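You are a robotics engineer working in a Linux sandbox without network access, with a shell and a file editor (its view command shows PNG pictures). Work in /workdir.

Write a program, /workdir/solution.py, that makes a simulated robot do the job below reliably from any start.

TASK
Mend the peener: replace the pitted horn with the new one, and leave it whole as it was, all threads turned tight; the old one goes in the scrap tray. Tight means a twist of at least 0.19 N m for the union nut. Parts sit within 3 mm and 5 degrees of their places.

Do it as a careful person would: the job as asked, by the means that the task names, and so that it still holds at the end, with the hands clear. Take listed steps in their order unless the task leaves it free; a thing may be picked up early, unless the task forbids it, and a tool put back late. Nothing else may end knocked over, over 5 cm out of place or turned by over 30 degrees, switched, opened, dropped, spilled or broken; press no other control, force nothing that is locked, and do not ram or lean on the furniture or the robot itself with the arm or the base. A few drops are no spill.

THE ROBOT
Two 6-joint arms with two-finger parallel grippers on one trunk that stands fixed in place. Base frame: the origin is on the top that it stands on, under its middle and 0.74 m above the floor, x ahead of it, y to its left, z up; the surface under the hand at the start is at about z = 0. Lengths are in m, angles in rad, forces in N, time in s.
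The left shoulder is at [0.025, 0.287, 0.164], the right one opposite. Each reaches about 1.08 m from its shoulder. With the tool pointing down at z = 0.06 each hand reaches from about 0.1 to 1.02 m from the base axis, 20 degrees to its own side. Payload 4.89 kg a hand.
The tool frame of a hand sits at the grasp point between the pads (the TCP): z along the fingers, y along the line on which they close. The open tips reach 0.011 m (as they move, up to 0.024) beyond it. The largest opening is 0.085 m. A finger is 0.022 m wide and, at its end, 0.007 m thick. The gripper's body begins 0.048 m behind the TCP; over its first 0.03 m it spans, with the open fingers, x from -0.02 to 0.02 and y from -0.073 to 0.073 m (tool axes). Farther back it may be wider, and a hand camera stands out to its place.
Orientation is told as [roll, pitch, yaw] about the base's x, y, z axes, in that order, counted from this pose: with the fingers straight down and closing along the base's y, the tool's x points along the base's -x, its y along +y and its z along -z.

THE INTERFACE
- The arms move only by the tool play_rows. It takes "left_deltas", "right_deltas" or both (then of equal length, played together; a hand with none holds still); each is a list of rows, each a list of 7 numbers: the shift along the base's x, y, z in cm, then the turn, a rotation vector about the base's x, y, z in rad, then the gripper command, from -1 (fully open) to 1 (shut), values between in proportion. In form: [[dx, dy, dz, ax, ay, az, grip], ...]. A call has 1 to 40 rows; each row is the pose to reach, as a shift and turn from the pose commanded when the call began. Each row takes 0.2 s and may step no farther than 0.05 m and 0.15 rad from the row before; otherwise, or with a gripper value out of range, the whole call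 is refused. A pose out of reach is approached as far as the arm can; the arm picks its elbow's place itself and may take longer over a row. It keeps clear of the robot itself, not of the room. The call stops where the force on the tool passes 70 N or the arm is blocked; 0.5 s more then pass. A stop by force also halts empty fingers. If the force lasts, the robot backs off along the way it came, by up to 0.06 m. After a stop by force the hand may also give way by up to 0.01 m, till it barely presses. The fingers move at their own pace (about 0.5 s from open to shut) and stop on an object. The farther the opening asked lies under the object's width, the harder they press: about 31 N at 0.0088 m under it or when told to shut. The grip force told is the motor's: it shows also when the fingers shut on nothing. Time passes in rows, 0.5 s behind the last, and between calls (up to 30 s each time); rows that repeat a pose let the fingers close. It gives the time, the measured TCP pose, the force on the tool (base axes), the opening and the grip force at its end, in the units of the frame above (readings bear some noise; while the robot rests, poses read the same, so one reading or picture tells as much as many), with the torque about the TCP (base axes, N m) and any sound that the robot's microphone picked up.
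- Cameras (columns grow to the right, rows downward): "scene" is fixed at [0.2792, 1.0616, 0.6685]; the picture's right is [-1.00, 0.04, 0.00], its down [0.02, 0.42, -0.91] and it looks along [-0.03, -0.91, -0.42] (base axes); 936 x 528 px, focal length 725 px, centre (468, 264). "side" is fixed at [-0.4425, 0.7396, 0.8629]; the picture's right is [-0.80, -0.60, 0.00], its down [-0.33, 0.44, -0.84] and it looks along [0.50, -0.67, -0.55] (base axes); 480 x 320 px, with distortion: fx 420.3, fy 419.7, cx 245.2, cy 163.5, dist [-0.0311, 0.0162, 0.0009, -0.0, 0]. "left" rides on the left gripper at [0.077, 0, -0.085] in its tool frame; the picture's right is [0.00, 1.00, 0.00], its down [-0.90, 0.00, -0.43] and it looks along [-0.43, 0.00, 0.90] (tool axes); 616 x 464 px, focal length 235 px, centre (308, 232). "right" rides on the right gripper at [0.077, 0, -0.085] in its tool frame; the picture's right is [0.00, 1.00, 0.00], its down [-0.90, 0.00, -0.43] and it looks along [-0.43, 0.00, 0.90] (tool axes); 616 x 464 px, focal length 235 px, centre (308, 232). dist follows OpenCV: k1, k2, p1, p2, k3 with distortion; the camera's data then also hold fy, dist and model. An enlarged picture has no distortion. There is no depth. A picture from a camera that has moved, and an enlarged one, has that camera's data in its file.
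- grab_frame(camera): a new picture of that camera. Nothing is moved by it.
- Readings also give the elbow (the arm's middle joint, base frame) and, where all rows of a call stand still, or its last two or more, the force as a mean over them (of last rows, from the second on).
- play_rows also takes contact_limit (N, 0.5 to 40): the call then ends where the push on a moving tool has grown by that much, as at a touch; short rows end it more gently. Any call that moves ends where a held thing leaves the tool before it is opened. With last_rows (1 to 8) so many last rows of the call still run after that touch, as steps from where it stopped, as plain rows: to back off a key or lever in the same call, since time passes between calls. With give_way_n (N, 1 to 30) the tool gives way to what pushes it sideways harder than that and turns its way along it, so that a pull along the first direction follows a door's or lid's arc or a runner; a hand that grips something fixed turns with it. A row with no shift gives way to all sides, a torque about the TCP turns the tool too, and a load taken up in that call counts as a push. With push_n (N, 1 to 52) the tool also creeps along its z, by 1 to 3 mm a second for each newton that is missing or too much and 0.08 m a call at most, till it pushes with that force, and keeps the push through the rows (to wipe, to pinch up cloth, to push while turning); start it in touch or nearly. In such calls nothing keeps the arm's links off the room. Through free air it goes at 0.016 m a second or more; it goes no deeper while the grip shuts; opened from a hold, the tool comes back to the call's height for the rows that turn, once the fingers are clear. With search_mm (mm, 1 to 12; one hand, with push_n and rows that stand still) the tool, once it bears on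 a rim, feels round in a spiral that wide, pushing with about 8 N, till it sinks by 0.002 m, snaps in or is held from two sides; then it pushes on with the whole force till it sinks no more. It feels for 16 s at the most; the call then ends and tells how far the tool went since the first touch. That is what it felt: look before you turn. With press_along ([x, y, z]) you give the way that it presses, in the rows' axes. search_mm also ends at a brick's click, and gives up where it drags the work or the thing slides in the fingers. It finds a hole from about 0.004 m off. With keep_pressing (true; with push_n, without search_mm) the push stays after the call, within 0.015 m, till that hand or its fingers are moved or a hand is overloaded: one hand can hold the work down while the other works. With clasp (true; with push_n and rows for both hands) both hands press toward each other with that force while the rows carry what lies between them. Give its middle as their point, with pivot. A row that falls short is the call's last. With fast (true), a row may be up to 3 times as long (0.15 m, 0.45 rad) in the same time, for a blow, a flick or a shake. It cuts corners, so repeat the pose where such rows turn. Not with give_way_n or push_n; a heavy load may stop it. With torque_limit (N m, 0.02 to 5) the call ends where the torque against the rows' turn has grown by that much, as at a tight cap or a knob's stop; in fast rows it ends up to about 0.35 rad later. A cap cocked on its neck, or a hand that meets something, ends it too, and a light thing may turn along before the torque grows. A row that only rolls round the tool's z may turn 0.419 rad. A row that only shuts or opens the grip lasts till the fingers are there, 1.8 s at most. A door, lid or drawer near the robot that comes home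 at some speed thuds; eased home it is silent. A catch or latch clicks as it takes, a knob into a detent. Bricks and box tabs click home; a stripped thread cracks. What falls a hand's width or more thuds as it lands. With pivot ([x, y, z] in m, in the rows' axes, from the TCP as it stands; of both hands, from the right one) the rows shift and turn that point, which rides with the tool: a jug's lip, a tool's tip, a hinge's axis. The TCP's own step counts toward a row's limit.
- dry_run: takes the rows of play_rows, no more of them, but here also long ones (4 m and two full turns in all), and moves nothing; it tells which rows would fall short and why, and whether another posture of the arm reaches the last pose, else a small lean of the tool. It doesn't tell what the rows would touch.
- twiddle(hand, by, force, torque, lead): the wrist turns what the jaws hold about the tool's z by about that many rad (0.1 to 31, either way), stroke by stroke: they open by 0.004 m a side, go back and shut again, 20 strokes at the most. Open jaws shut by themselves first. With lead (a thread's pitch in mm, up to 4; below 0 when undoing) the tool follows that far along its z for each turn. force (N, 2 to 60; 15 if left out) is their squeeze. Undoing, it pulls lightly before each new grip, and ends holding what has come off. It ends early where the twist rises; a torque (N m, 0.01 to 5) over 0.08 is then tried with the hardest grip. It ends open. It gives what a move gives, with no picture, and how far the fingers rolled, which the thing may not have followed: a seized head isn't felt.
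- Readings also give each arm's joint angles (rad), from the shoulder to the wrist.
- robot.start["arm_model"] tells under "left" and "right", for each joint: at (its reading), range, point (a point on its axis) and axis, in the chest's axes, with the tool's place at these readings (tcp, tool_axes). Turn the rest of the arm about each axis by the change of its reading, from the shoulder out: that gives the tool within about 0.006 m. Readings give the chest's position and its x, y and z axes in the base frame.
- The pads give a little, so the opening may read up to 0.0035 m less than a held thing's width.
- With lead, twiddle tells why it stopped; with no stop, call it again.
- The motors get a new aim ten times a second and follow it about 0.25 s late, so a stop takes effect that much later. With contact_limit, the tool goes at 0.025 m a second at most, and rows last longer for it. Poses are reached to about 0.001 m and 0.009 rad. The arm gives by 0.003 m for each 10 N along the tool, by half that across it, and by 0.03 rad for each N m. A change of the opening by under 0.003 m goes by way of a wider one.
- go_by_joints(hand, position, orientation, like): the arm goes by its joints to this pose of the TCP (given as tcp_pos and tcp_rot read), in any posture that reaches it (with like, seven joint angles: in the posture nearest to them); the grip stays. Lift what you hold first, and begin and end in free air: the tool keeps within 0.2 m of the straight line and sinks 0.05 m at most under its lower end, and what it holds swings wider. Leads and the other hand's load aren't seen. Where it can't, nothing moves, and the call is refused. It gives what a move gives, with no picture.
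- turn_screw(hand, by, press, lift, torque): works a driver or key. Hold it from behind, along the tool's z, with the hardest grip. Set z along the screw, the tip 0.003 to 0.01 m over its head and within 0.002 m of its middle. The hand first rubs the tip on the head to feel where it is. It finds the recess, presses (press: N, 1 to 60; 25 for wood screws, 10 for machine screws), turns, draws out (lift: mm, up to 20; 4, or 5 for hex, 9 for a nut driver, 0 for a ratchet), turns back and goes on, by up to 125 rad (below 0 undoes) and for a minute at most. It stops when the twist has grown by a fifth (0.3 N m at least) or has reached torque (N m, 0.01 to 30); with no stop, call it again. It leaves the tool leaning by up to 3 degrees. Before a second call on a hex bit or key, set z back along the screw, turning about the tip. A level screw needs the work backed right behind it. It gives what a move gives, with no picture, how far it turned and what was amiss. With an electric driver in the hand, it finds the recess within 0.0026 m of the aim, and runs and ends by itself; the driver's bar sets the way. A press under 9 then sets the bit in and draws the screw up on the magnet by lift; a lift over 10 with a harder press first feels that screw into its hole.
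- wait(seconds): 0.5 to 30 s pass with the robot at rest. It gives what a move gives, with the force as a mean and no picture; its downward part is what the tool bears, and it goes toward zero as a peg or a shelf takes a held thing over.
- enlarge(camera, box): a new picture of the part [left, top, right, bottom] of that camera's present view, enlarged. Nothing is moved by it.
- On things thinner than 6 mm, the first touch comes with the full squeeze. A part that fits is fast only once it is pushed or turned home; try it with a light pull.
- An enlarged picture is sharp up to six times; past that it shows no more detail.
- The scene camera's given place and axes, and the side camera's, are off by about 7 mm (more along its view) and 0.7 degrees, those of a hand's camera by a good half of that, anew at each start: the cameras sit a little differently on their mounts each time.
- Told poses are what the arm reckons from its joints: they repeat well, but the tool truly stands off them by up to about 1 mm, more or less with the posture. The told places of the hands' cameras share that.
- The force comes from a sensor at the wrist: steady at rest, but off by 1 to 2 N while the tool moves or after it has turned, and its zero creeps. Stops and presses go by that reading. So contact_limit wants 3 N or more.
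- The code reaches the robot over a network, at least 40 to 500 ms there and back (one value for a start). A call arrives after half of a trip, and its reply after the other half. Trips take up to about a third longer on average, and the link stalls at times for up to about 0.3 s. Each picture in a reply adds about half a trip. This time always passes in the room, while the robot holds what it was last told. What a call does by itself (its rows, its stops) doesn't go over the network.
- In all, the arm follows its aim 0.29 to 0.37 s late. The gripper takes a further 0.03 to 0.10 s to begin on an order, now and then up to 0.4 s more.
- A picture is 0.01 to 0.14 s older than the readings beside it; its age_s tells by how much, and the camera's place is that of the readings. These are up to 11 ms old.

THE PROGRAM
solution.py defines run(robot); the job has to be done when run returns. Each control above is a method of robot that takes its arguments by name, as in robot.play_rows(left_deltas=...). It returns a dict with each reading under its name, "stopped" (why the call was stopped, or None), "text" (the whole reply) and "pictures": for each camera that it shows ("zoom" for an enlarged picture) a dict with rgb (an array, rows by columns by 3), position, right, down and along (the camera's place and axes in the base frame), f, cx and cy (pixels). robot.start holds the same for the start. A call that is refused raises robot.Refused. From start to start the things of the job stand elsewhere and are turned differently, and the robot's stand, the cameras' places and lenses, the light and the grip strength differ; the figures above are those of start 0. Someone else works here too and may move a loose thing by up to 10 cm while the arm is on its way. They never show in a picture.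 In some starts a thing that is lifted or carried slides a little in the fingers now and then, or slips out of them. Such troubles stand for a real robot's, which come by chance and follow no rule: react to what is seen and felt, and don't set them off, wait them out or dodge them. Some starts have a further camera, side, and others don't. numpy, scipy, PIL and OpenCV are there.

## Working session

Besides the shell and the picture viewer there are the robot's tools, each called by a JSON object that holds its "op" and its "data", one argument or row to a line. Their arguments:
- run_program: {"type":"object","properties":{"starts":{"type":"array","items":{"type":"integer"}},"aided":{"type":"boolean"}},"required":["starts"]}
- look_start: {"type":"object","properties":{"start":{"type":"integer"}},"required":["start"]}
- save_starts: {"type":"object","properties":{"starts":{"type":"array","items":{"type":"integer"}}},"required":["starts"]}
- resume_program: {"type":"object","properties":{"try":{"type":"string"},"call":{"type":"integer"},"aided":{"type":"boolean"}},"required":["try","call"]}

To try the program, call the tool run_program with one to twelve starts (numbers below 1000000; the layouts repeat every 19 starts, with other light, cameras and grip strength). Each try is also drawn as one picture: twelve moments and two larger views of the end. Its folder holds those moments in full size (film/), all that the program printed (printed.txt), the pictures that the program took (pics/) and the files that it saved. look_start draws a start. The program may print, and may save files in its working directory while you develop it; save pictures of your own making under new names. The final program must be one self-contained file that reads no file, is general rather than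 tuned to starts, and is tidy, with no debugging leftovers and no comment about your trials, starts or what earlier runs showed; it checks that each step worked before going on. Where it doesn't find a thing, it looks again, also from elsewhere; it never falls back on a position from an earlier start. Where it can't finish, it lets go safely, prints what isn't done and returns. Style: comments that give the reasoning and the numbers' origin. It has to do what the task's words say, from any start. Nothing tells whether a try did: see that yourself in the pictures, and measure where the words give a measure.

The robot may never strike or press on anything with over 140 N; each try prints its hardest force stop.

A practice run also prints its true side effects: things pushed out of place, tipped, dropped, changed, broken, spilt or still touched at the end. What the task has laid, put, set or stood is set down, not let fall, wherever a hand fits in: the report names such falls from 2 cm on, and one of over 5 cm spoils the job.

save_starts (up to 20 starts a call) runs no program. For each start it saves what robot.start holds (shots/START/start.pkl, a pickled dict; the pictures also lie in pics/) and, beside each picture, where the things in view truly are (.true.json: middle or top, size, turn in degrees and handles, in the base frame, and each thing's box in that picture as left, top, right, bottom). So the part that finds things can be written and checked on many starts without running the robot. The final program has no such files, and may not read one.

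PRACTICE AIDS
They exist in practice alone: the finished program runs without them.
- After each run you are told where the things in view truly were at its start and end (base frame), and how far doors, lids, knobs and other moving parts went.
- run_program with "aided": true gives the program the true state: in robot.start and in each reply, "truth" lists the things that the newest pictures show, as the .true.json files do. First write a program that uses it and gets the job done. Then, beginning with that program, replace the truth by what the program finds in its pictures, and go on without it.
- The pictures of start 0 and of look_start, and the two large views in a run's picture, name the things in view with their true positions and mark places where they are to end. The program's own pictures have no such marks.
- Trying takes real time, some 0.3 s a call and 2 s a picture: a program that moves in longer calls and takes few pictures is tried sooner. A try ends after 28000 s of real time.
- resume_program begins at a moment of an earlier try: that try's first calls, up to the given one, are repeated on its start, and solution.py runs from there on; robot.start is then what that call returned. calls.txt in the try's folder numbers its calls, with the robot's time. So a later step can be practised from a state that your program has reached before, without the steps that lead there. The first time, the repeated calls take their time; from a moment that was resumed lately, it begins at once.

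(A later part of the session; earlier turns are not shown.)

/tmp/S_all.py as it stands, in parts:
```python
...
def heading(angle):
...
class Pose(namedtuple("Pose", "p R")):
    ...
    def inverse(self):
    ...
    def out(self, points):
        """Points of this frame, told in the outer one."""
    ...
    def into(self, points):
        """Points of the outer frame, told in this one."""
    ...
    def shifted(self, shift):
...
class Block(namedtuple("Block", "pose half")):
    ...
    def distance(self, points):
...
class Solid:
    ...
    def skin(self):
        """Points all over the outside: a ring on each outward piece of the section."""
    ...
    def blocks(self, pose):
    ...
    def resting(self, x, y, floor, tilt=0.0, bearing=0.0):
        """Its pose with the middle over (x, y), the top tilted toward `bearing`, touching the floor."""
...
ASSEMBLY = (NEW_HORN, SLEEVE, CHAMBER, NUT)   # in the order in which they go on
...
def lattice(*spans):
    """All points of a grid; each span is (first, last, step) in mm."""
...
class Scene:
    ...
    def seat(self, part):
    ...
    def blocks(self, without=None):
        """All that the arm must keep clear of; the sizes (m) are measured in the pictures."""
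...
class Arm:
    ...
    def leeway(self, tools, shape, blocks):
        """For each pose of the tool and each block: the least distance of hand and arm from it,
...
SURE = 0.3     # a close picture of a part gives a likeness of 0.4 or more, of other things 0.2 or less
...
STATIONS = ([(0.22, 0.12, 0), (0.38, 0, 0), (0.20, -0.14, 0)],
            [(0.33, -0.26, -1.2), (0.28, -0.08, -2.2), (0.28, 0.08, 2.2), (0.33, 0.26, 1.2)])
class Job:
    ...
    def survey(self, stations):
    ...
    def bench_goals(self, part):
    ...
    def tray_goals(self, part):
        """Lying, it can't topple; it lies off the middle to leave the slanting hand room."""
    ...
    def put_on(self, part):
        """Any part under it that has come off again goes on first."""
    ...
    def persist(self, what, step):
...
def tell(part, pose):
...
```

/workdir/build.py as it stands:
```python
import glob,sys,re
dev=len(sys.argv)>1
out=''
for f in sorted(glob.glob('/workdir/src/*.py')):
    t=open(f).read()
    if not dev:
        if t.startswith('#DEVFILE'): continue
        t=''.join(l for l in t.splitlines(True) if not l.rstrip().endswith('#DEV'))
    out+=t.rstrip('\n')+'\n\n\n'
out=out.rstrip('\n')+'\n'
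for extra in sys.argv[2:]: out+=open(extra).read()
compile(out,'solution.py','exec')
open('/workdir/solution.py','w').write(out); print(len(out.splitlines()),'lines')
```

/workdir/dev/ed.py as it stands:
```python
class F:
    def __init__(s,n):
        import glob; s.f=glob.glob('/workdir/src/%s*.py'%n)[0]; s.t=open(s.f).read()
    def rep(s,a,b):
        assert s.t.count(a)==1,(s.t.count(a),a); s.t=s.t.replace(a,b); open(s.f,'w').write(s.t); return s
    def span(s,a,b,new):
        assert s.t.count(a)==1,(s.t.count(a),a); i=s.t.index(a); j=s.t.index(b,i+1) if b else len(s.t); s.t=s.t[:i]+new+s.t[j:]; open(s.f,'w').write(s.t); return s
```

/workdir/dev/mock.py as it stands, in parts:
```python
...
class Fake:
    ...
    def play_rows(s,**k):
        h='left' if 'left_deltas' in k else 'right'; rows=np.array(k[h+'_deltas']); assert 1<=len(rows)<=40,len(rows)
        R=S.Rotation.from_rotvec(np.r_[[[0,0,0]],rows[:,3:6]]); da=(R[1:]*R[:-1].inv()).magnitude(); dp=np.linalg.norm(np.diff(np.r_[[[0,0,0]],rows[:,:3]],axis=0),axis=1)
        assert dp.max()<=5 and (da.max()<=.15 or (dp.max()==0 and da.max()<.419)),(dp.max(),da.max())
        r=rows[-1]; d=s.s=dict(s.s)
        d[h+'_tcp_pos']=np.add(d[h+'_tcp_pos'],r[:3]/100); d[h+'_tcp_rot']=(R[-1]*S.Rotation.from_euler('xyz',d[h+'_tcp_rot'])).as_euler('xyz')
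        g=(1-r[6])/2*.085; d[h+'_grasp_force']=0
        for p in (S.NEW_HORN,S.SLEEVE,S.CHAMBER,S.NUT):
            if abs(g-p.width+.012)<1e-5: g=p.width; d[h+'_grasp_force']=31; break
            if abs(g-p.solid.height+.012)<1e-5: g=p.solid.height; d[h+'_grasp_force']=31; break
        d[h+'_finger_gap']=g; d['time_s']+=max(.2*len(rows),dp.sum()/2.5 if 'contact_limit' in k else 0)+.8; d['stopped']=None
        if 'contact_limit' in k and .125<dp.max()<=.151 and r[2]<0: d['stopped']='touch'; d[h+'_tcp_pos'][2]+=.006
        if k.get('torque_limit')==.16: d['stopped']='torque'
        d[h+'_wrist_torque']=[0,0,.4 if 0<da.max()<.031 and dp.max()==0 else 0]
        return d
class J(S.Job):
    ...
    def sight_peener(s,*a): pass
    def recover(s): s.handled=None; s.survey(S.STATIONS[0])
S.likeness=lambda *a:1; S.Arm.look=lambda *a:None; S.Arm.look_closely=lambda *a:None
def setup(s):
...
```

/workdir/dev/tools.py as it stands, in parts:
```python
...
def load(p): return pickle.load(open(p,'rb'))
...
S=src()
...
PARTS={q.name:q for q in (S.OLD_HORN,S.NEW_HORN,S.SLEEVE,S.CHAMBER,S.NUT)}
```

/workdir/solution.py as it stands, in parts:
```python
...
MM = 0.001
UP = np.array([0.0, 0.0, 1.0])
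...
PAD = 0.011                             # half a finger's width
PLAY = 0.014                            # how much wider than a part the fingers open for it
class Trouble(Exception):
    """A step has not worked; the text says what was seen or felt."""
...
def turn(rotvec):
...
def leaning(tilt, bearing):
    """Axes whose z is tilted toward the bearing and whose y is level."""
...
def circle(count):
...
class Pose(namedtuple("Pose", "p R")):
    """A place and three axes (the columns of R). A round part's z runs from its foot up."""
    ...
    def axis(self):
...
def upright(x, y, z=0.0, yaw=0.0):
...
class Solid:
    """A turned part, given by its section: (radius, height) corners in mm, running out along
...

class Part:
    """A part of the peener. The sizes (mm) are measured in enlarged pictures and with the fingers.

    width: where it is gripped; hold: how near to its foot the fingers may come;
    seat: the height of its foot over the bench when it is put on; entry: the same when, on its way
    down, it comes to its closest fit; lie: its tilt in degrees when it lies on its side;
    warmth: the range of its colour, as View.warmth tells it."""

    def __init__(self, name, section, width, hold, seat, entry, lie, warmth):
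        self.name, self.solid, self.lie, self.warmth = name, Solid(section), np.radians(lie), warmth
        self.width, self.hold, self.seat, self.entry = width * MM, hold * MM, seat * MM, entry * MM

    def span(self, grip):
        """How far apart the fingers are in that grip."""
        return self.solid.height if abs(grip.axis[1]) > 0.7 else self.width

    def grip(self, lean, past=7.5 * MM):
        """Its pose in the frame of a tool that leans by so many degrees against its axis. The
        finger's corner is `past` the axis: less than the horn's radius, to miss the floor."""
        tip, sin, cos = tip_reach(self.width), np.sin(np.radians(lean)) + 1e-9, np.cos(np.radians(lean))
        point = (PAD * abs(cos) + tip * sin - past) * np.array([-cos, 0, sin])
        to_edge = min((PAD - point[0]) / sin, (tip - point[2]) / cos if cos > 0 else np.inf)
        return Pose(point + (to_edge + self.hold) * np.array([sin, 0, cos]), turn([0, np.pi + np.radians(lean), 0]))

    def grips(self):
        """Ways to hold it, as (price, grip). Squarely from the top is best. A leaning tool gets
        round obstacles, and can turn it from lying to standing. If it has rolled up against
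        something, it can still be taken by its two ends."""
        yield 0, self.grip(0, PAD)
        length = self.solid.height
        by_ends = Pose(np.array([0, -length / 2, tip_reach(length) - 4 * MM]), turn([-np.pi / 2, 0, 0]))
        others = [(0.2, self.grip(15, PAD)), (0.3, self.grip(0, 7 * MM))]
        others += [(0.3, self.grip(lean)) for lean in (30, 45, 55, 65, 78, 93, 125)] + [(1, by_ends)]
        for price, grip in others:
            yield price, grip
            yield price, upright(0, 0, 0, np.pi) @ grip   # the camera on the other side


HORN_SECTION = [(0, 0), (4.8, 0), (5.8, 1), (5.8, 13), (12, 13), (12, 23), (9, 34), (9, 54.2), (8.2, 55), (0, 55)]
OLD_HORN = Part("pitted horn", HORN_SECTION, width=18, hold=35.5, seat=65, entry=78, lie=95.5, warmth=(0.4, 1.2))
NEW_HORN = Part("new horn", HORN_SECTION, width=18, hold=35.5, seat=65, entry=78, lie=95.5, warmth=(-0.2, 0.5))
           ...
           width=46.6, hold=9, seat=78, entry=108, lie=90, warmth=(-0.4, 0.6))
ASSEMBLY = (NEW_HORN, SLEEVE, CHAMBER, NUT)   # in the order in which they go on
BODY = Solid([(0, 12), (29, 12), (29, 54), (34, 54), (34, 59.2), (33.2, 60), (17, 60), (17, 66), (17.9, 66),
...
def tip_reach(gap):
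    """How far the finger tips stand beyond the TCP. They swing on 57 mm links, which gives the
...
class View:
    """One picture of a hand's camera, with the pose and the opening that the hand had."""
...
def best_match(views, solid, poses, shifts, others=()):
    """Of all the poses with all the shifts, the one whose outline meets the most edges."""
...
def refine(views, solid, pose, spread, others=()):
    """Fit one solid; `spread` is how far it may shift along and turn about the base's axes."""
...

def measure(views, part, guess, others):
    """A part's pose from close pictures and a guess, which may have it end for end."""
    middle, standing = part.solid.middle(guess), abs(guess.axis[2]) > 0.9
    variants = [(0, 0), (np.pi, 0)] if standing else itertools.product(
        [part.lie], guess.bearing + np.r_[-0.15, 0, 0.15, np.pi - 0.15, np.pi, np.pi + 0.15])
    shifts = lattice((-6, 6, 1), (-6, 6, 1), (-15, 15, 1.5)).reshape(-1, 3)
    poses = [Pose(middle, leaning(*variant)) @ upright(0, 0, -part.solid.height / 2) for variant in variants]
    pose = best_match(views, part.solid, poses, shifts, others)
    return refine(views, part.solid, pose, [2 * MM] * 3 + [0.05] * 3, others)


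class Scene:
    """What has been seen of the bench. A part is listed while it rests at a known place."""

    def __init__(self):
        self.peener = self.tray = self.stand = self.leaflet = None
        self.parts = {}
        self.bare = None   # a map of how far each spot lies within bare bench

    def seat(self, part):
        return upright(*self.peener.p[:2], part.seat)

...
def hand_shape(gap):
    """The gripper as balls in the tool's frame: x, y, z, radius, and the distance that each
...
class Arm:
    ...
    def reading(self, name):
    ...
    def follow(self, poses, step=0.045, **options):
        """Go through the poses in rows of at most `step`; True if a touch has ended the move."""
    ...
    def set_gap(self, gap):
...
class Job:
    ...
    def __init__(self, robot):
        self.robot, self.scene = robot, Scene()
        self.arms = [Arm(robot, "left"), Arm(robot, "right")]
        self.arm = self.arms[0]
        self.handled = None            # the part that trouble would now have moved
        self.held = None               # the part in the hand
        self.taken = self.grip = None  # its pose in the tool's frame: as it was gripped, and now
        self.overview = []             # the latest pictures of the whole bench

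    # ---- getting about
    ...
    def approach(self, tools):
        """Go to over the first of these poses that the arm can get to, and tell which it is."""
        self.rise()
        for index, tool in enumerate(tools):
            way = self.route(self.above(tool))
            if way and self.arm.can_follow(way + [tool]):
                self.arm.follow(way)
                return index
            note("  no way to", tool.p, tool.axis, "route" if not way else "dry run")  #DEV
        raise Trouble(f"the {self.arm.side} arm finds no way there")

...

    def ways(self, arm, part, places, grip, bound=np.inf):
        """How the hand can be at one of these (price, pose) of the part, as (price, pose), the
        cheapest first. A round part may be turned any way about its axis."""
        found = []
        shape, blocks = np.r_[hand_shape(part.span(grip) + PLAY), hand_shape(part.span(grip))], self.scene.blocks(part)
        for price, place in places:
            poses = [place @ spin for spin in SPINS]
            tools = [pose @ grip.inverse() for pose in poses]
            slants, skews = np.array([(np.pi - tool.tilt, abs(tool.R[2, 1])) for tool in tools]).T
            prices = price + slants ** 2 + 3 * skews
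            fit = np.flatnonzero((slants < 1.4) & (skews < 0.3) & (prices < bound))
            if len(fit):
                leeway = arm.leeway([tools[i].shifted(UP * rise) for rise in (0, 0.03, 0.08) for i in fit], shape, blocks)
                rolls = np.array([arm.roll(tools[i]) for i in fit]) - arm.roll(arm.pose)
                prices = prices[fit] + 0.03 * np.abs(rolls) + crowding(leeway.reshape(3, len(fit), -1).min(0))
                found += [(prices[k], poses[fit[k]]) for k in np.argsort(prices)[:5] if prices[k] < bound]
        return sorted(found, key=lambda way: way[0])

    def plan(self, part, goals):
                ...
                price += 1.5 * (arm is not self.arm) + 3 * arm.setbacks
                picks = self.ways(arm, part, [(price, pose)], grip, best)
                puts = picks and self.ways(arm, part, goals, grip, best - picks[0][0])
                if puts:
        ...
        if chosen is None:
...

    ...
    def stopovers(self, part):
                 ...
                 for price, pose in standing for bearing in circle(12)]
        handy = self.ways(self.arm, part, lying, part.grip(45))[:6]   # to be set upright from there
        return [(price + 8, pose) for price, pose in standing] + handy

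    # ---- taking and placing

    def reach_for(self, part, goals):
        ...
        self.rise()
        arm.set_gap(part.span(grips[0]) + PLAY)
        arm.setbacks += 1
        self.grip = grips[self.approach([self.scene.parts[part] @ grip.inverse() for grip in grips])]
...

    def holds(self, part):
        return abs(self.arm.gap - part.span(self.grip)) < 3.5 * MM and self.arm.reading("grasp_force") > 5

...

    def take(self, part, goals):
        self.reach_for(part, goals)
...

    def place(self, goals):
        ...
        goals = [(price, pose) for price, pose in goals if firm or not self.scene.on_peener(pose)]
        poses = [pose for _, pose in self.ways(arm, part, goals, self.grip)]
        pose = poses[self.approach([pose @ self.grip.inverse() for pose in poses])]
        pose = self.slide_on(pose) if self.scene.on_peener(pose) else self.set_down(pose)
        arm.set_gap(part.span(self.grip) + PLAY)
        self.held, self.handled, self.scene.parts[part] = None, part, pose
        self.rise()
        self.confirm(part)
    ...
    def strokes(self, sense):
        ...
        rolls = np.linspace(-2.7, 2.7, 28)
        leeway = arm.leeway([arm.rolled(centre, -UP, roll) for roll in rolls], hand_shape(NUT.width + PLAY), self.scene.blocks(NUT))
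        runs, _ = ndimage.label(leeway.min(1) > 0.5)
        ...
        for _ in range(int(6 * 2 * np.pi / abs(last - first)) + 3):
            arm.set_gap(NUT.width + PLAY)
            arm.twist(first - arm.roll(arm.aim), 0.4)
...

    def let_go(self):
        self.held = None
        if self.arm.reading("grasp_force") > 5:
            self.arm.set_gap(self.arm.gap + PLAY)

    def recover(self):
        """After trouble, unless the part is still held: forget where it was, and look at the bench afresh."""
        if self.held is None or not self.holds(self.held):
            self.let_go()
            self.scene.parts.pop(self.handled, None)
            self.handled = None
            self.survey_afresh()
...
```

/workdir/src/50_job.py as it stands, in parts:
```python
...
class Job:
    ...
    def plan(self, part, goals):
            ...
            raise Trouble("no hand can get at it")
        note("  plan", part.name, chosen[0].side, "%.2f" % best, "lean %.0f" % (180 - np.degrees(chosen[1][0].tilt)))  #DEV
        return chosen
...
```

View /workdir/v/a.jpg

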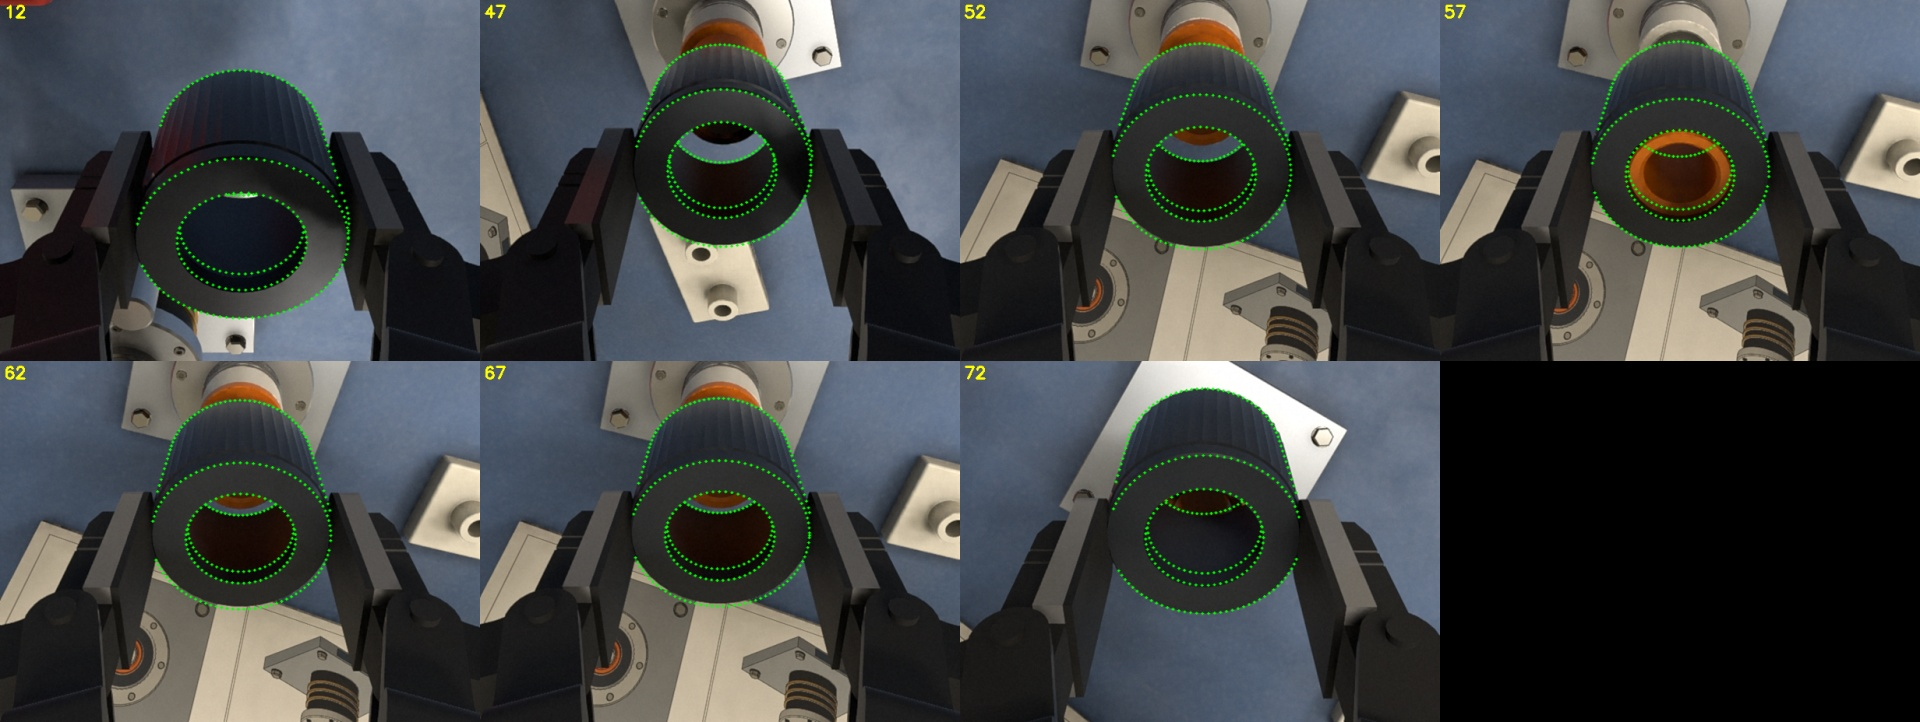

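```bash
cd /workdir/dev && python3 - <<'E'
from ed import F
f=F('50')
f.rep("lattice((-6, 6, 0.75), (-1, 1, 0.5), (-6, 6, 0.75))","lattice((-6, 6, 1), (-0.7, 0.7, 0.7), (-6, 6, 1))")
f.rep("if max(mark, found[1][0]) < SURE + 0.15:","if max(mark, found[1][0]) < SURE + 0.1:")
E
cat > t10.py <<'E'
import mock
from mock import *
import io,contextlib,copy
rng=np.random.default_rng(int(sys.argv[1])); res=[]
def drop(j,part):
    sc=j.scene; blocks=sc.blocks(part)[1:]
    for _ in range(1000):
        tilt=rng.choice([0,np.pi,part.lie,part.lie,part.lie]); b=rng.uniform(-np.pi,np.pi)
        p=sc.peener.p+rng.uniform(.04,.22)*S.heading(rng.uniform(0,7))
        floor=0.012 if np.abs(sc.peener.into(p)[:2]).max()<.05 else 0
        def free(p):
            pose=part.solid.resting(p[0],p[1],floor+1e-4,tilt,b); return min(k.distance(pose.out(part.solid.skin())).min() for k in blocks)>0
        if not free(p): continue
        if tilt==part.lie and not floor:
            for _ in range(int(rng.uniform(0,150))):
                q=p+.001*S.heading(b+np.pi/2)
                if not free(q): break
                p=q
        if p[0]<-.08: continue
        return part.solid.resting(p[0],p[1],floor,tilt,b if tilt else 0)
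for it in range(int(sys.argv[2])):
    s=int(rng.integers(19)); out=io.StringIO()
    with contextlib.redirect_stdout(out):
        j=setup(s); sc=j.scene
        for p in (S.NUT,S.CHAMBER,S.SLEEVE): sc.parts[p]=j.bench_goals(p)[0][1]
        sc.parts[S.OLD_HORN]=j.tray_goals(S.OLD_HORN)[0][1]
        k=int(rng.integers(4)); part=S.ASSEMBLY[k]
        for p in S.ASSEMBLY[:k]: sc.parts[p]=sc.seat(p)
        pose=sc.parts[part]=drop(j,part); j.survey(S.STATIONS[0]); t=time.time()
        try: j.persist('x',lambda:j.put_on(part)); ok=True
        except S.Trouble: ok=False
    L_=[l.strip().replace(part.name,'').replace('plan ','') for l in out.getvalue().split('\n') if 'plan' in l or 'TROUBLE' in l]
    print('OK  ' if ok else 'FAIL',s,part.name,S.tell(part,pose),'| %.0fs'%(time.time()-t),*L_[:4],flush=True)
E
(python3 t10.py 1 30 > /tmp/a.txt & python3 t10.py 2 30 > /tmp/b.txt; wait); cat /tmp/a.txt /tmp/b.txt | cut -c1-230
```

```text
OK   8 shot chamber mid [0.1535 0.0836 0.0155] foot 0.0176 tilt 96.0 bearing -128 | 2s  left 2.38 lean 78
FAIL 18 guide sleeve mid [0.2678 0.0867 0.0172] foot 0.0172 tilt 90.0 bearing -33 | 6s TROUBLE x no hand can get at it TROUBLE x no hand can get at it TROUBLE x no hand can get at it TROUBLE x no hand can get at it
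OK   15 shot chamber mid [ 0.1611 -0.0079  0.0155] foot 0.0176 tilt 96.0 bearing 104 | 1s  left 2.02 lean 65
OK   6 guide sleeve mid [ 0.3101 -0.0369  0.0172] foot 0.0172 tilt 90.0 bearing -107 | 2s  left 3.17 lean 78
OK   9 guide sleeve mid [ 0.189  -0.1028  0.0106] foot 0.0000 tilt 0.0 bearing 0 | 1s  left 0.00 lean 0
FAIL 18 union nut mid [-0.0662 -0.0474  0.0195] foot 0.0390 tilt 180.0 bearing -122 | 13s  right 16.83 lean 125 TROUBLE x the right arm finds no way there  right 18.02 lean 125 TROUBLE x the right arm finds no way there
FAIL 5 new horn mid [0.0424 0.0813 0.0115] foot 0.0142 tilt 95.5 bearing -166 | 6s TROUBLE x no hand can get at it TROUBLE x no hand can get at it TROUBLE x no hand can get at it TROUBLE x no hand can get at it
OK   8 shot chamber mid [ 0.2937 -0.1399  0.0155] foot 0.0176 tilt 96.0 bearing 3 | 1s  left 2.26 lean 65
OK   10 union nut mid [0.2317 0.2168 0.0234] foot 0.0234 tilt 90.0 bearing 136 | 3s  right 3.50 lean 65
OK   16 union nut mid [0.169  0.1812 0.0234] foot 0.0234 tilt 90.0 bearing 79 | 3s  right 3.26 lean 55
OK   13 shot chamber mid [ 0.2538 -0.0445  0.0155] foot 0.0176 tilt 96.0 bearing 62 | 1s  left 2.80 lean 55
OK   0 new horn mid [ 0.2049 -0.0785  0.0115] foot 0.0142 tilt 95.5 bearing -45 | 1s  left 3.28 lean 78
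OK   10 guide sleeve mid [0.4501 0.1853 0.0172] foot 0.0172 tilt 90.0 bearing -86 | 3s  left 14.19 lean 90  left 1.85 lean 65
OK   0 union nut mid [-0.0209  0.1812  0.0234] foot 0.0234 tilt 90.0 bearing 48 | 3s  right 3.54 lean 65
OK   16 union nut mid [0.2561 0.0816 0.0195] foot 0.0000 tilt 0.0 bearing 0 | 1s  left 0.05 lean 0
FAIL 5 new horn mid [0.2779 0.2298 0.0115] foot 0.0142 tilt 95.5 bearing 95 | 6s TROUBLE x no hand can get at it TROUBLE x no hand can get at it TROUBLE x no hand can get at it TROUBLE x no hand can get at it
OK   4 new horn mid [-0.0022  0.1134  0.0115] foot 0.0142 tilt 95.5 bearing 59 | 2s  right 4.07 lean 65
OK   13 shot chamber mid [0.2609 0.1022 0.0155] foot 0.0176 tilt 96.0 bearing -19 | 1s  left 2.01 lean 65
FAIL 6 guide sleeve mid [ 0.1648 -0.0252  0.0107] foot 0.0213 tilt 180.0 bearing -67 | 4s TROUBLE x no hand can get at it TROUBLE x no hand can get at it TROUBLE x no hand can get at it TROUBLE x no hand can get at it
OK   2 union nut mid [ 0.0027 -0.1371  0.0234] foot 0.0234 tilt 90.0 bearing 105 | 11s  right 5.42 lean 78 TROUBLE x the right arm finds no way there  right 6.92 lean 78 TROUBLE x the right arm finds no way there
OK   14 union nut mid [ 0.4501 -0.0725  0.0234] foot 0.0234 tilt 90.0 bearing -132 | 1s  left 1.63 lean 45
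OK   4 union nut mid [0.3133 0.3015 0.0234] foot 0.0234 tilt 90.0 bearing -74 | 3s  left 14.04 lean 90  left 1.63 lean 45
OK   7 shot chamber mid [0.4005 0.0186 0.0207] foot 0.0000 tilt 0.0 bearing 0 | 1s  left 0.11 lean 0
FAIL 11 guide sleeve mid [-0.025   0.0632  0.0172] foot 0.0172 tilt 90.0 bearing 176 | 6s TROUBLE x no hand can get at it TROUBLE x no hand can get at it TROUBLE x no hand can get at it TROUBLE x no hand can get at it
FAIL 3 shot chamber mid [0.4048 0.0653 0.0207] foot 0.0414 tilt 180.0 bearing -43 | 5s TROUBLE x no hand can get at it TROUBLE x no hand can get at it TROUBLE x no hand can get at it TROUBLE x no hand can get at it
OK   3 guide sleeve mid [0.1093 0.0593 0.0172] foot 0.0172 tilt 90.0 bearing -77 | 3s  left 13.96 lean 90  left 1.85 lean 65
OK   18 guide sleeve mid [0.2009 0.0729 0.0172] foot 0.0172 tilt 90.0 bearing -174 | 3s  left 14.87 lean 125  left 2.01 lean 65
OK   4 union nut mid [0.0486 0.237  0.0195] foot 0.0390 tilt 180.0 bearing 110 | 3s  left 14.81 lean 125  left 1.60 lean 45
FAIL 11 union nut mid [0.0281 0.0733 0.0234] foot 0.0234 tilt 90.0 bearing -170 | 6s TROUBLE x no hand can get at it TROUBLE x no hand can get at it TROUBLE x no hand can get at it TROUBLE x no hand can get at it
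FAIL 15 new horn mid [ 0.356  -0.0742  0.0275] foot 0.0550 tilt 180.0 bearing 22 | 5s TROUBLE x no hand can get at it TROUBLE x no hand can get at it TROUBLE x no hand can get at it TROUBLE x no hand can get at it
OK   15 guide sleeve mid [ 0.2473 -0.0493  0.0226] foot 0.0120 tilt 0.0 bearing 0 | 1s  left 0.28 lean 0
FAIL 5 union nut mid [0.0738 0.0268 0.0234] foot 0.0234 tilt 90.0 bearing 61 | 6s TROUBLE x no hand can get at it TROUBLE x no hand can get at it TROUBLE x no hand can get at it TROUBLE x no hand can get at it
OK   16 shot chamber mid [0.1654 0.1423 0.0207] foot 0.0414 tilt 180.0 bearing 141 | 2s  left 14.72 lean 125  left 1.75 lean 45
OK   17 union nut mid [0.3691 0.0396 0.0315] foot 0.0510 tilt 180.0 bearing 70 | 2s  left 14.39 lean 125  left 1.56 lean 45
OK   8 union nut mid [ 0.1767 -0.1295  0.0234] foot 0.0234 tilt 90.0 bearing -34 | 2s  left 1.83 lean 45
FAIL 12 new horn mid [ 0.1713 -0.094   0.0115] foot 0.0142 tilt 95.5 bearing 69 | 6s TROUBLE x no hand can get at it TROUBLE x no hand can get at it TROUBLE x no hand can get at it TROUBLE x no hand can get at it
OK   9 guide sleeve mid [ 0.1589 -0.0089  0.0106] foot 0.0000 tilt 0.0 bearing 0 | 1s  left 0.02 lean 0
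OK   5 union nut mid [ 0.0592 -0.0815  0.0195] foot 0.0390 tilt 180.0 bearing -41 | 3s  left 14.40 lean 125  left 1.58 lean 45
FAIL 15 new horn mid [0.3246 0.1167 0.0115] foot 0.0142 tilt 95.5 bearing 43 | 6s TROUBLE x no hand can get at it TROUBLE x no hand can get at it TROUBLE x no hand can get at it TROUBLE x no hand can get at it
OK   9 new horn mid [0.4198 0.0839 0.0115] foot 0.0142 tilt 95.5 bearing 42 | 2s  left 2.22 lean 55
OK   2 shot chamber mid [ 0.3468 -0.0438  0.0155] foot 0.0176 tilt 96.0 bearing -165 | 2s  left 2.03 lean 65
FAIL 10 new horn mid [0.0749 0.0605 0.0115] foot 0.0142 tilt 95.5 bearing -159 | 6s TROUBLE x no hand can get at it TROUBLE x no hand can get at it TROUBLE x no hand can get at it TROUBLE x no hand can get at it
OK   2 new horn mid [ 0.1333 -0.0029  0.0275] foot 0.0000 tilt 0.0 bearing 0 | 1s  left 0.02 lean 0
FAIL 11 new horn mid [0.1319 0.1343 0.0115] foot 0.0142 tilt 95.5 bearing -104 | 6s TROUBLE x no hand can get at it TROUBLE x no hand can get at it TROUBLE x no hand can get at it TROUBLE x no hand can get at it
FAIL 2 new horn mid [ 0.2211 -0.0721  0.0275] foot 0.0550 tilt 180.0 bearing -113 | 5s TROUBLE x no hand can get at it TROUBLE x no hand can get at it TROUBLE x no hand can get at it TROUBLE x no hand can get at it
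OK   18 union nut mid [ 0.2208 -0.023   0.0195] foot 0.0000 tilt 0.0 bearing 0 | 1s  left 0.00 lean 0
OK   11 union nut mid [0.2834 0.329  0.0234] foot 0.0234 tilt 90.0 bearing -12 | 1s  left 1.73 lean 55
FAIL 4 new horn mid [0.1526 0.2369 0.0115] foot 0.0142 tilt 95.5 bearing -92 | 5s TROUBLE x no hand can get at it TROUBLE x no hand can get at it TROUBLE x no hand can get at it TROUBLE x no hand can get at it
OK   11 new horn mid [0.1649 0.1233 0.0115] foot 0.0142 tilt 95.5 bearing 141 | 2s  right 3.75 lean 45
OK   7 shot chamber mid [0.4746 0.1368 0.0207] foot 0.0000 tilt 0.0 bearing 0 | 1s  left 0.00 lean 0
OK   18 union nut mid [0.0697 0.152  0.0195] foot 0.0390 tilt 180.0 bearing -87 | 3s  left 15.09 lean 125  left 1.57 lean 45
OK   16 shot chamber mid [ 0.2791 -0.1332  0.0207] foot 0.0000 tilt 0.0 bearing 0 | 1s  left 0.01 lean 0
OK   18 new horn mid [0.171  0.0262 0.0235] foot 0.0262 tilt 95.5 bearing -110 | 3s  left 15.72 lean 90  left 2.20 lean 45
OK   2 guide sleeve mid [0.2206 0.2194 0.0172] foot 0.0172 tilt 90.0 bearing -83 | 1s  left 1.86 lean 65
OK   17 new horn mid [ 0.242  -0.0114  0.0275] foot 0.0000 tilt 0.0 bearing 0 | 1s  left 0.00 lean 0
OK   9 shot chamber mid [0.3619 0.1197 0.0207] foot 0.0414 tilt 180.0 bearing -111 | 3s  left 15.23 lean 125  left 1.73 lean 45
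OK   17 union nut mid [0.2617 0.1633 0.0234] foot 0.0234 tilt 90.0 bearing -78 | 2s  left 1.80 lean 55
OK   11 union nut mid [0.1078 0.1775 0.0195] foot 0.0390 tilt 180.0 bearing 44 | 3s  left 14.46 lean 125  left 1.69 lean 45
OK   10 shot chamber mid [0.0311 0.2807 0.0155] foot 0.0176 tilt 96.0 bearing 57 | 3s  left 14.70 lean 125  left 1.74 lean 45
FAIL 8 new horn mid [0.1809 0.064  0.0275] foot 0.0550 tilt 180.0 bearing 116 | 5s TROUBLE x no hand can get at it TROUBLE x no hand can get at it TROUBLE x no hand can get at it TROUBLE x no hand can get at it
```

```bash
cd /workdir/dev && cat > e22.py <<'E'
from ed import F
f=F('10')
f.span('class Part:','ASSEMBLY =','''class Part:
    """A part of the peener. The sizes (mm) are measured in enlarged pictures and with the fingers.

    by_top, by_foot: its width where fingers that come from that end hold it, and how far along they go;
    seat: the height of its foot over the bench when it is put on; entry: the same when, on its way
    down, it comes to its closest fit; lie: its tilt in degrees when it lies on its side;
    warmth: the range of its colour, as View.warmth tells it."""

    def __init__(self, name, section, by_top, by_foot, seat, entry, lie, warmth):
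        self.name, self.solid, self.lie, self.warmth = name, Solid(section), np.radians(lie), warmth
        self.by_top, self.by_foot = np.multiply([by_top, by_foot], MM)
        self.seat, self.entry = seat * MM, entry * MM
        self.end_for_end = Pose(UP * self.solid.height, turn([np.pi, 0, 0]))

    def span(self, grip):
        """How far apart the fingers are in that grip."""
        if abs(grip.axis[1]) > 0.7:
            return self.solid.height
        return self.by_foot[0] if grip.axis[2] > 0.3 else self.by_top[0]

    def grip(self, end, lean, past=7.5 * MM):
        """Its pose in the frame of a tool that comes from its top and leans by so many degrees. The
        finger's corner is `past` the axis: less than the horn's radius, to miss the floor."""
        width, depth = end
        tip, sin, cos = tip_reach(width), np.sin(np.radians(lean)) + 1e-9, np.cos(np.radians(lean))
        point = (PAD * abs(cos) + tip * sin - past) * np.array([-cos, 0, sin])
        to_edge = min((PAD - point[0]) / sin, (tip - point[2]) / cos if cos > 0 else np.inf)
        foot = point + (to_edge + self.solid.height - depth) * np.array([sin, 0, cos])
        return Pose(foot, turn([0, np.pi + np.radians(lean), 0]))

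    def grips(self):
        """Ways to hold it, as (price, grip). Squarely from the top is best. A leaning tool gets
        round obstacles, and can turn it from lying to standing. If it has rolled up against
        something, it can still be pinched from end to end."""
        yield 0, self.grip(self.by_top, 0, PAD)
        length = self.solid.height
        others = [(0.2, self.grip(self.by_top, 15, PAD))]
        others += [(0.3, self.grip(self.by_top, lean)) for lean in (0, 30, 45, 55, 65, 78, 93)]
        others += [(0.6, self.grip(self.by_foot, lean) @ self.end_for_end) for lean in (0, 25, 45, 65)]
        others += [(1, Pose(np.array([x, -length / 2, tip_reach(length) - 4 * MM]), turn([-np.pi / 2, 0, 0])))
                   for x in (-7 * MM, 7 * MM)]
        for price, grip in others:
            yield price, grip
            yield price, upright(0, 0, 0, np.pi) @ grip   # the camera on the other side


HORN = dict(section=[(0, 0), (4.8, 0), (5.8, 1), (5.8, 13), (12, 13), (12, 23), (9, 34), (9, 54.2), (8.2, 55), (0, 55)],
            by_top=(18, 19.5), by_foot=(24, 25), seat=65, entry=78, lie=95.5)
OLD_HORN = Part("pitted horn", **HORN, warmth=(0.4, 1.2))
NEW_HORN = Part("new horn", **HORN, warmth=(-0.2, 0.5))
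SLEEVE = Part("guide sleeve", [(12.5, 0), (17.2, 0), (17.2, 21.3), (12.5, 21.2), (12.5, 0)],
              by_top=(34.4, 13), by_foot=(34.4, 13), seat=78, entry=120, lie=90, warmth=(0.05, 0.7))
CHAMBER = Part("shot chamber", [(9.5, 0), (17.2, 0), (17.2, 5.2), (13.25, 6), (13.25, 41.4), (9.5, 41), (9.5, 0)],
               by_top=(26.5, 26.5), by_foot=(34.4, 10), seat=100, entry=120, lie=96, warmth=(0.7, 9))
NUT = Part("union nut", [(18.5, 0), (23.4, 0), (23.4, 35), (22.4, 39), (13.75, 38.5), (13.75, 34), (18.5, 34), (18.5, 0)],
           by_top=(46.6, 30), by_foot=(46.6, 30), seat=78, entry=108, lie=90, warmth=(-0.4, 0.6))
''')
f=F('50')
f.rep('''        self.taken = self.grip = None  # its pose in the tool's frame: as it was gripped, and now
''','''        self.taken = self.grip = None  # its pose in the tool's frame: as it was gripped, and now
        self.span = None               # its width between the fingers
''')
f.rep("def ways(self, arm, part, places, grip, bound=np.inf):","def ways(self, arm, part, places, grip, span, bound=np.inf):")
f.rep("np.r_[hand_shape(part.span(grip) + PLAY), hand_shape(part.span(grip))]","np.r_[hand_shape(span + PLAY), hand_shape(span)]")
f.rep("[(price, pose)], grip, best)","[(price, pose)], grip, part.span(grip), best)")
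f.rep("goals, grip, best - picks","goals, grip, part.span(grip), best - picks")
f.rep("self.ways(arm, part, goals, self.grip)]","self.ways(arm, part, goals, self.grip, self.span)]")
f.span('''        handy = self.ways(self.arm, part, lying''','\n    # ---- taking','''        # From these it can be set upright next.
        handy = self.ways(self.arm, part, lying, part.grip(part.by_top, 45), part.by_top[0])[:6]
        headlong = [(price + 20, pose @ part.end_for_end) for price, pose in standing]
        return [(price + 8, pose) for price, pose in standing] + handy + headlong
''')
f.rep('''        arm.set_gap(part.span(grips[0]) + PLAY)
''','''        self.span = part.span(grips[0])
        arm.set_gap(self.span + PLAY)
''')
f.span("    def holds(self, part):","    def take(",'''    def holds(self):
        return abs(self.arm.gap - self.span) < 3.5 * MM and self.arm.reading("grasp_force") > 5

    def shut(self):
        self.arm.set_gap(self.span - 12 * MM)   # 9 mm under its width give the whole force
        if not self.holds():
            raise Trouble(f"the fingers have shut to {self.arm.gap / MM:.0f} mm, which isn't its width")

    def let_go(self):
        self.held = None
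        if self.arm.reading("grasp_force") > 5:
            self.arm.set_gap(self.arm.gap + PLAY)

''')
f.rep('''    def let_go(self):
        self.held = None
        if self.arm.reading("grasp_force") > 5:
            self.arm.set_gap(self.arm.gap + PLAY)

    def recover''','    def recover')
f.rep('''        arm.set_gap(part.span(self.grip) + PLAY)
        self.held, self.handled, self.scene.parts[part] = None, part, pose
''','''        self.let_go()
        self.handled, self.scene.parts[part] = part, pose
''')
import re
t=f.t
t=re.sub(r'self\.holds\([a-z.]+\)','self.holds()',t); t=re.sub(r'self\.shut_on\(\w+\)','self.shut()',t)
t=t.replace('arm.set_gap(NUT.width + PLAY)','self.let_go()').replace('NUT.width + PLAY','self.span + PLAY')
t=t.replace("                self.arm.follow(way)\n","                self.arm.follow(way, 0.045 if self.held is None else 0.03)\n")
open(f.f,'w').write(t)
f=F('30')
f.span("def measure(","\n\nclass Scene",'''def measure(views, part, guess, others):
    """A part's pose from close pictures and a guess. The guess may have it end for end, and the
    part may rest askew, with one side up on an edge."""
    if abs(guess.axis[2]) > 0.9:
        variants = [(0, 0), (np.pi, 0), *itertools.product((0.25, np.pi - 0.25), circle(8))]
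    else:
        variants = itertools.product(part.lie + np.r_[-0.25, 0, 0.25],
                                     guess.bearing + np.r_[-0.15, 0, 0.15, np.pi - 0.15, np.pi, np.pi + 0.15])
    shifts = lattice((-6, 6, 1), (-6, 6, 1), (-15, 15, 1.5)).reshape(-1, 3)
    middle = part.solid.middle(guess)
    poses = [Pose(middle, leaning(*variant)) @ upright(0, 0, -part.solid.height / 2) for variant in variants]
    pose = best_match(views, part.solid, poses, shifts, others)
    pose = refine(views, part.solid, pose, [2 * MM] * 3 + [0.08] * 3, others)
    return pose @ part.end_for_end if part is SLEEVE and pose.axis[2] < 0 else pose   # its ends are alike
''')
E
python3 e22.py && cd .. && python3 build.py dev && grep -n "\.width" solution.py; cd dev; python3 - <<'E'
t=open('/workdir/dev/mock.py').read()
a=t.index("        for p in (S.NEW_HORN"); b=t.index("        d[h+'_finger_gap']=g;")
t=t[:a]+"        if s.job.span and abs(g-s.job.span+.012)<1e-5: g=s.job.span; d[h+'_grasp_force']=31\n"+t[b:]
t=t.replace("sc=j.scene\n","sc=j.scene; j.robot.job=j\n",1)
open('/workdir/dev/mock.py','w').write(t)
t=open('/workdir/dev/t10.py').read()
t=t.replace("b=rng.uniform(-np.pi,np.pi)\n","b=rng.uniform(-np.pi,np.pi)\n        if part is S.SLEEVE and tilt>3: tilt=0\n")
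t=t.replace("*L_[:4],flush=True)","*L_[:3],flush=True)\n    if not ok:\n        d=[k.distance(pose.out(part.solid.skin())).min() for k in sc.blocks(part)]; print('      near',*[(sc.blocks(part)[i].pose.p.round(3),sc.blocks(part)[i].half.round(3),round(d[i],3)) for i in np.argsort(d)[:3] if i]); pickle.dump((s,part.name,{p.name:tuple(q) for p,q in sc.parts.items()}),open('/tmp/fail_%s_%d.pkl'%(sys.argv[1],it),'wb'))")
open('/workdir/dev/t10.py','w').write(t)
E
(python3 t10.py 1 30 > /tmp/a.txt & python3 t10.py 2 30 > /tmp/b.txt; wait); cat /tmp/a.txt /tmp/b.txt | grep -E "^FAIL|near|TROUBLE|Error" | cut -c1-200
```

```text
1665 lines
FAIL 18 union nut mid [-0.0662 -0.0474  0.0195] foot 0.0390 tilt 180.0 bearing -122 | 17s  right 17.03 lean 115 TROUBLE x the right arm finds no way there  right 18.49 lean 115
      near (array([0.   , 0.   , 0.042]), array([0.05 , 0.042]), 0.008) (array([0.   , 0.   , 0.094]), array([0.072, 0.009]), 0.046)
OK   2 union nut mid [ 0.0027 -0.1371  0.0234] foot 0.0234 tilt 90.0 bearing 105 | 11s  right 5.42 lean 78 TROUBLE x the right arm finds no way there  right 6.92 lean 78
FAIL 11 guide sleeve mid [-0.025   0.0632  0.0172] foot 0.0172 tilt 90.0 bearing 176 | 8s TROUBLE x no hand can get at it TROUBLE x no hand can get at it TROUBLE x no hand can get at it
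      near (array([0.   , 0.   , 0.042]), array([0.05 , 0.042]), 0.0) (array([0.   , 0.   , 0.094]), array([0.072, 0.009]), 0.051)
FAIL 11 union nut mid [0.0281 0.0733 0.0234] foot 0.0234 tilt 90.0 bearing -170 | 8s TROUBLE x no hand can get at it TROUBLE x no hand can get at it TROUBLE x no hand can get at it
      near (array([0.   , 0.   , 0.042]), array([0.05 , 0.042]), 0.0) (array([0.125, 0.05 , 0.006]), array([0.056, 0.056, 0.006]), 0.019)
FAIL 5 union nut mid [0.0738 0.0268 0.0234] foot 0.0234 tilt 90.0 bearing 61 | 8s TROUBLE x no hand can get at it TROUBLE x no hand can get at it TROUBLE x no hand can get at it
      near (array([0.   , 0.   , 0.042]), array([0.05 , 0.042]), 0.0) (array([0.175, 0.1  , 0.006]), array([0.056, 0.056, 0.006]), 0.022)
FAIL 11 new horn mid [0.1319 0.1343 0.0115] foot 0.0142 tilt 95.5 bearing -104 | 11s  right 16.05 lean 115 TROUBLE x the right arm finds no way there  right 2.26 lean 30
      near (array([0.125, 0.05 , 0.006]), array([0.056, 0.056, 0.006]), 0.0) (array([0.125, 0.05 , 0.034]), array([0.029, 0.022]), 0.027)
FAIL 4 new horn mid [0.1526 0.2369 0.0115] foot 0.0142 tilt 95.5 bearing -92 | 7s TROUBLE x no hand can get at it TROUBLE x no hand can get at it TROUBLE x no hand can get at it
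      near (array([0.175, 0.15 , 0.006]), array([0.056, 0.056, 0.006]), 0.003) (array([0.175, 0.15 , 0.034]), array([0.029, 0.022]), 0.032)
```

```bash
cd /workdir/dev && cat > t11.py <<'E'
from mock import *
import io,contextlib
for f in sorted(glob.glob('/tmp/fail_*.pkl')):
    s,name,parts=load(f)
    if name!=sys.argv[1]: continue
    with contextlib.redirect_stdout(io.StringIO()): j=setup(s)
    sc=j.scene; sc.parts={PARTS[n]:S.Pose(*p) for n,p in parts.items()}; part=PARTS[name]; pose=sc.parts[part]
    print('=====',f,s,S.tell(part,pose),'peener',sc.peener.p,'stand',sc.stand.p,[(p.name,q.p) for p,q in sc.parts.items()])
    blocks=sc.blocks(part); names=[str(b.pose.p.round(2)) for b in blocks]+['self','reach','roll']
    for arm in j.arms:
        for price,grip in part.grips():
            sp=part.span(grip); shape=np.r_[S.hand_shape(sp+S.PLAY),S.hand_shape(sp)]
            tools=[pose@k@grip.inverse() for k in S.SPINS]; tools=[t for t in tools if np.pi-t.tilt<1.4 and abs(t.R[2,1])<.3]
            if not tools: continue
            lw=arm.leeway([t.shifted(S.UP*r) for r in (0,.03,.08) for t in tools],shape,blocks).reshape(3,len(tools),-1).min(0)
            i=lw.min(1).argmax(); print(arm.side,'lean %.0f'%(180-np.degrees(grip.tilt)),'%.2f'%lw[i].min(),names[lw[i].argmin()],end=' | ')
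        print()
    j.survey(S.STATIONS[0]); S.TRIES=3
    try: j.persist('x',lambda:j.put_on(part))
    except S.Trouble: pass
E
python3 t11.py "new horn" | cut -c1-1200
```

```text
===== /tmp/fail_2_13.pkl 11 mid [ 0.075  -0.15    0.0115] foot 0.0142 tilt 95.5 bearing -150 peener [0.125 0.05  0.   ] stand [0.185 0.25  0.   ] [('pitted horn', array([ 0.1556, -0.17  ,  0.0182])), ('guide sleeve', array([0.3 , 0.21, 0.  ])), ('shot chamber', array([ 0.24, -0.03,  0.  ])), ('union nut', array([0.255, 0.105, 0.   ])), ('new horn', array([ 0.0987, -0.1363,  0.0142]))]
left lean 30 0.29 [-0.12  0.    0.59] | left lean 30 -1.57 [ 0.   0.  -0.5] | left lean 45 0.51 [ 0.   0.  -0.5] | left lean 45 -0.13 [ 0.   0.  -0.5] | left lean 55 0.45 [ 0.   0.  -0.5] | left lean 55 0.45 [ 0.   0.  -0.5] | left lean 65 0.35 [ 0.   0.  -0.5] | left lean 65 0.35 [ 0.   0.  -0.5] | left lean 78 0.26 [ 0.   0.  -0.5] | left lean 78 0.26 [ 0.   0.  -0.5] | left lean 93 0.37 [-0.12  0.    0.59] | left lean 93 0.37 [-0.12  0.    0.59] | left lean 155 -0.12 [ 0.14 -0.17  0.01] | left lean 155 -0.91 [ 0.   0.  -0.5] | left lean 135 1.00 [ 0.   0.  -0.5] | left lean 135 0.28 [ 0.2  -0.11  0.01] | left lean 115 1.17 [ 0.   0.  -0.5] | left lean 115 1.17 [ 0.   0.  -0.5] | left lean 90 0.08 roll | left lean 90 0.07 [0.   0.   0.09] | left lean 90 0.16 roll | left lean 90 0.67 [ 0.   0.  -0.5] | 
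right lean 30 -0.49 [ 0.   0.  -0.5] | right lean 30 -1.57 [ 0.   0.  -0.5] | right lean 45 -0.51 [ 0.   0.  -0.5] | right lean 45 -0.51 [ 0.   0.  -0.5] | right lean 55 -0.55 [ 0.   0.  -0.5] | right lean 55 -0.55 [ 0.   0.  -0.5] | right lean 65 -0.63 [ 0.   0.  -0.5] | right lean 65 -0.63 [ 0.   0.  -0.5] | right lean 78 -0.71 [ 0.   0.  -0.5] | right lean 78 -0.71 [ 0.   0.  -0.5] | right lean 93 -0.51 [ 0.   0.  -0.5] | right lean 93 -0.51 [ 0.   0.  -0.5] | right lean 155 -0.12 [ 0.14 -0.17  0.01] | right lean 155 -0.91 [ 0.   0.  -0.5] | right lean 135 1.00 [ 0.   0.  -0.5] | right lean 135 -0.09 [ 0.   0.  -0.5] | right lean 115 0.77 [ 0.   -1.31  0.  ] | right lean 115 0.22 roll | right lean 90 -0.11 [ 0.   -1.31  0.  ] | right lean 90 -1.25 [0.   0.   0.09] | right lean 90 -0.05 [ 0.   0.  -0.5] | right lean 90 -1.08 [ 0.   -1.31  0.  ] | 
== x 40.199999999999996 cpu 2
  plan new horn left 2.21 lean 55
     seated at 0.0 [-0.  0.  0.]
===== /tmp/fail_2_17.pkl 4 mid [0.1526 0.2369 0.0115] foot 0.0142 tilt 95.5 bearing -92 peener [0.175 0.15  0.   ] stand [0.235 0.35  0.   ] [('pitted horn', array([ 0.2056, -0.07  ,  0.0182])), ('guide sleeve', array([0.285, 0.15 , 0.   ])), ('shot chamber', array([0.285, 0.075, 0.   ])), ('union nut', array([0.135, 0.03 , 0.   ])), ('new horn', array([0.1535, 0.2642, 0.0142]))]
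left lean 30 -1.41 [0.18 0.15 0.03] | left lean 30 -1.58 [ 0.   0.  -0.5] | left lean 45 -0.99 [0.18 0.15 0.03] | left lean 45 -1.43 roll | left lean 55 -0.55 [ 0.   0.  -0.5] | left lean 55 -0.55 [ 0.   0.  -0.5] | left lean 65 -0.31 [0.18 0.15 0.06] | left lean 65 -0.31 [0.18 0.15 0.06] | left lean 78 -0.18 [0.18 0.15 0.01] | left lean 78 -0.18 [0.18 0.15 0.01] | left lean 93 -0.13 [0.06 0.42 0.12] | left lean 93 -0.13 [0.06 0.42 0.12] | left lean 155 -2.35 self | left lean 155 -2.35 self | left lean 135 -3.49 self | left lean 135 -3.49 self | left lean 115 -2.83 self | left lean 115 -2.83 self | left lean 90 -0.98 [0.18 0.15 0.01] | left lean 90 -0.98 [0.18 0.15 0.01] | left lean 90 -0.98 [0.18 0.15 0.01] | left lean 90 -0.98 [0.18 0.15 0.01] | 
right lean 30 -1.41 [0.18 0.15 0.03] | right lean 30 -1.58 [ 0.   0.  -0.5] | right lean 45 -0.99 [0.18 0.15 0.03] | right lean 45 -0.99 [0.18 0.15 0.03] | right lean 55 -0.55 [ 0.   0.  -0.5] | right lean 55 -0.55 [ 0.   0.  -0.5] | right lean 65 -0.31 [0.18 0.15 0.06] | right lean 65 -0.31 [0.18 0.15 0.06] | right lean 78 -0.18 [0.18 0.15 0.01] | right lean 78 -0.18 [0.18 0.15 0.01] | right lean 93 0.04 [0.18 0.15 0.01] | right lean 93 0.04 [0.18 0.15 0.01] | right lean 155 -0.86 reach | right lean 155 -0.91 [ 0.   0.  -0.5] | right lean 135 -0.09 [ 0.   0.  -0.5] | right lean 135 -0.09 [ 0.   0.  -0.5] | right lean 115 0.12 [ 0.   0.  -0.5] | right lean 115 0.12 [ 0.   0.  -0.5] | right lean 90 -0.78 [0.18 0.15 0.01] | right lean 90 -0.89 [0.18 0.15 0.01] | right lean 90 -0.98 [0.18 0.15 0.01] | right lean 90 -0.98 [0.18 0.15 0.01] | 
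== x 39.8 cpu 6
While x: no hand can get at it.
TROUBLE x no hand can get at it
== x 39.8 cpu 6
While x: no hand can get at it.
TROUBLE x no hand can get at it
== x 45.599999999999994 cpu 7
While x: no hand can get at it.
TROUBLE x no hand can get at it
```

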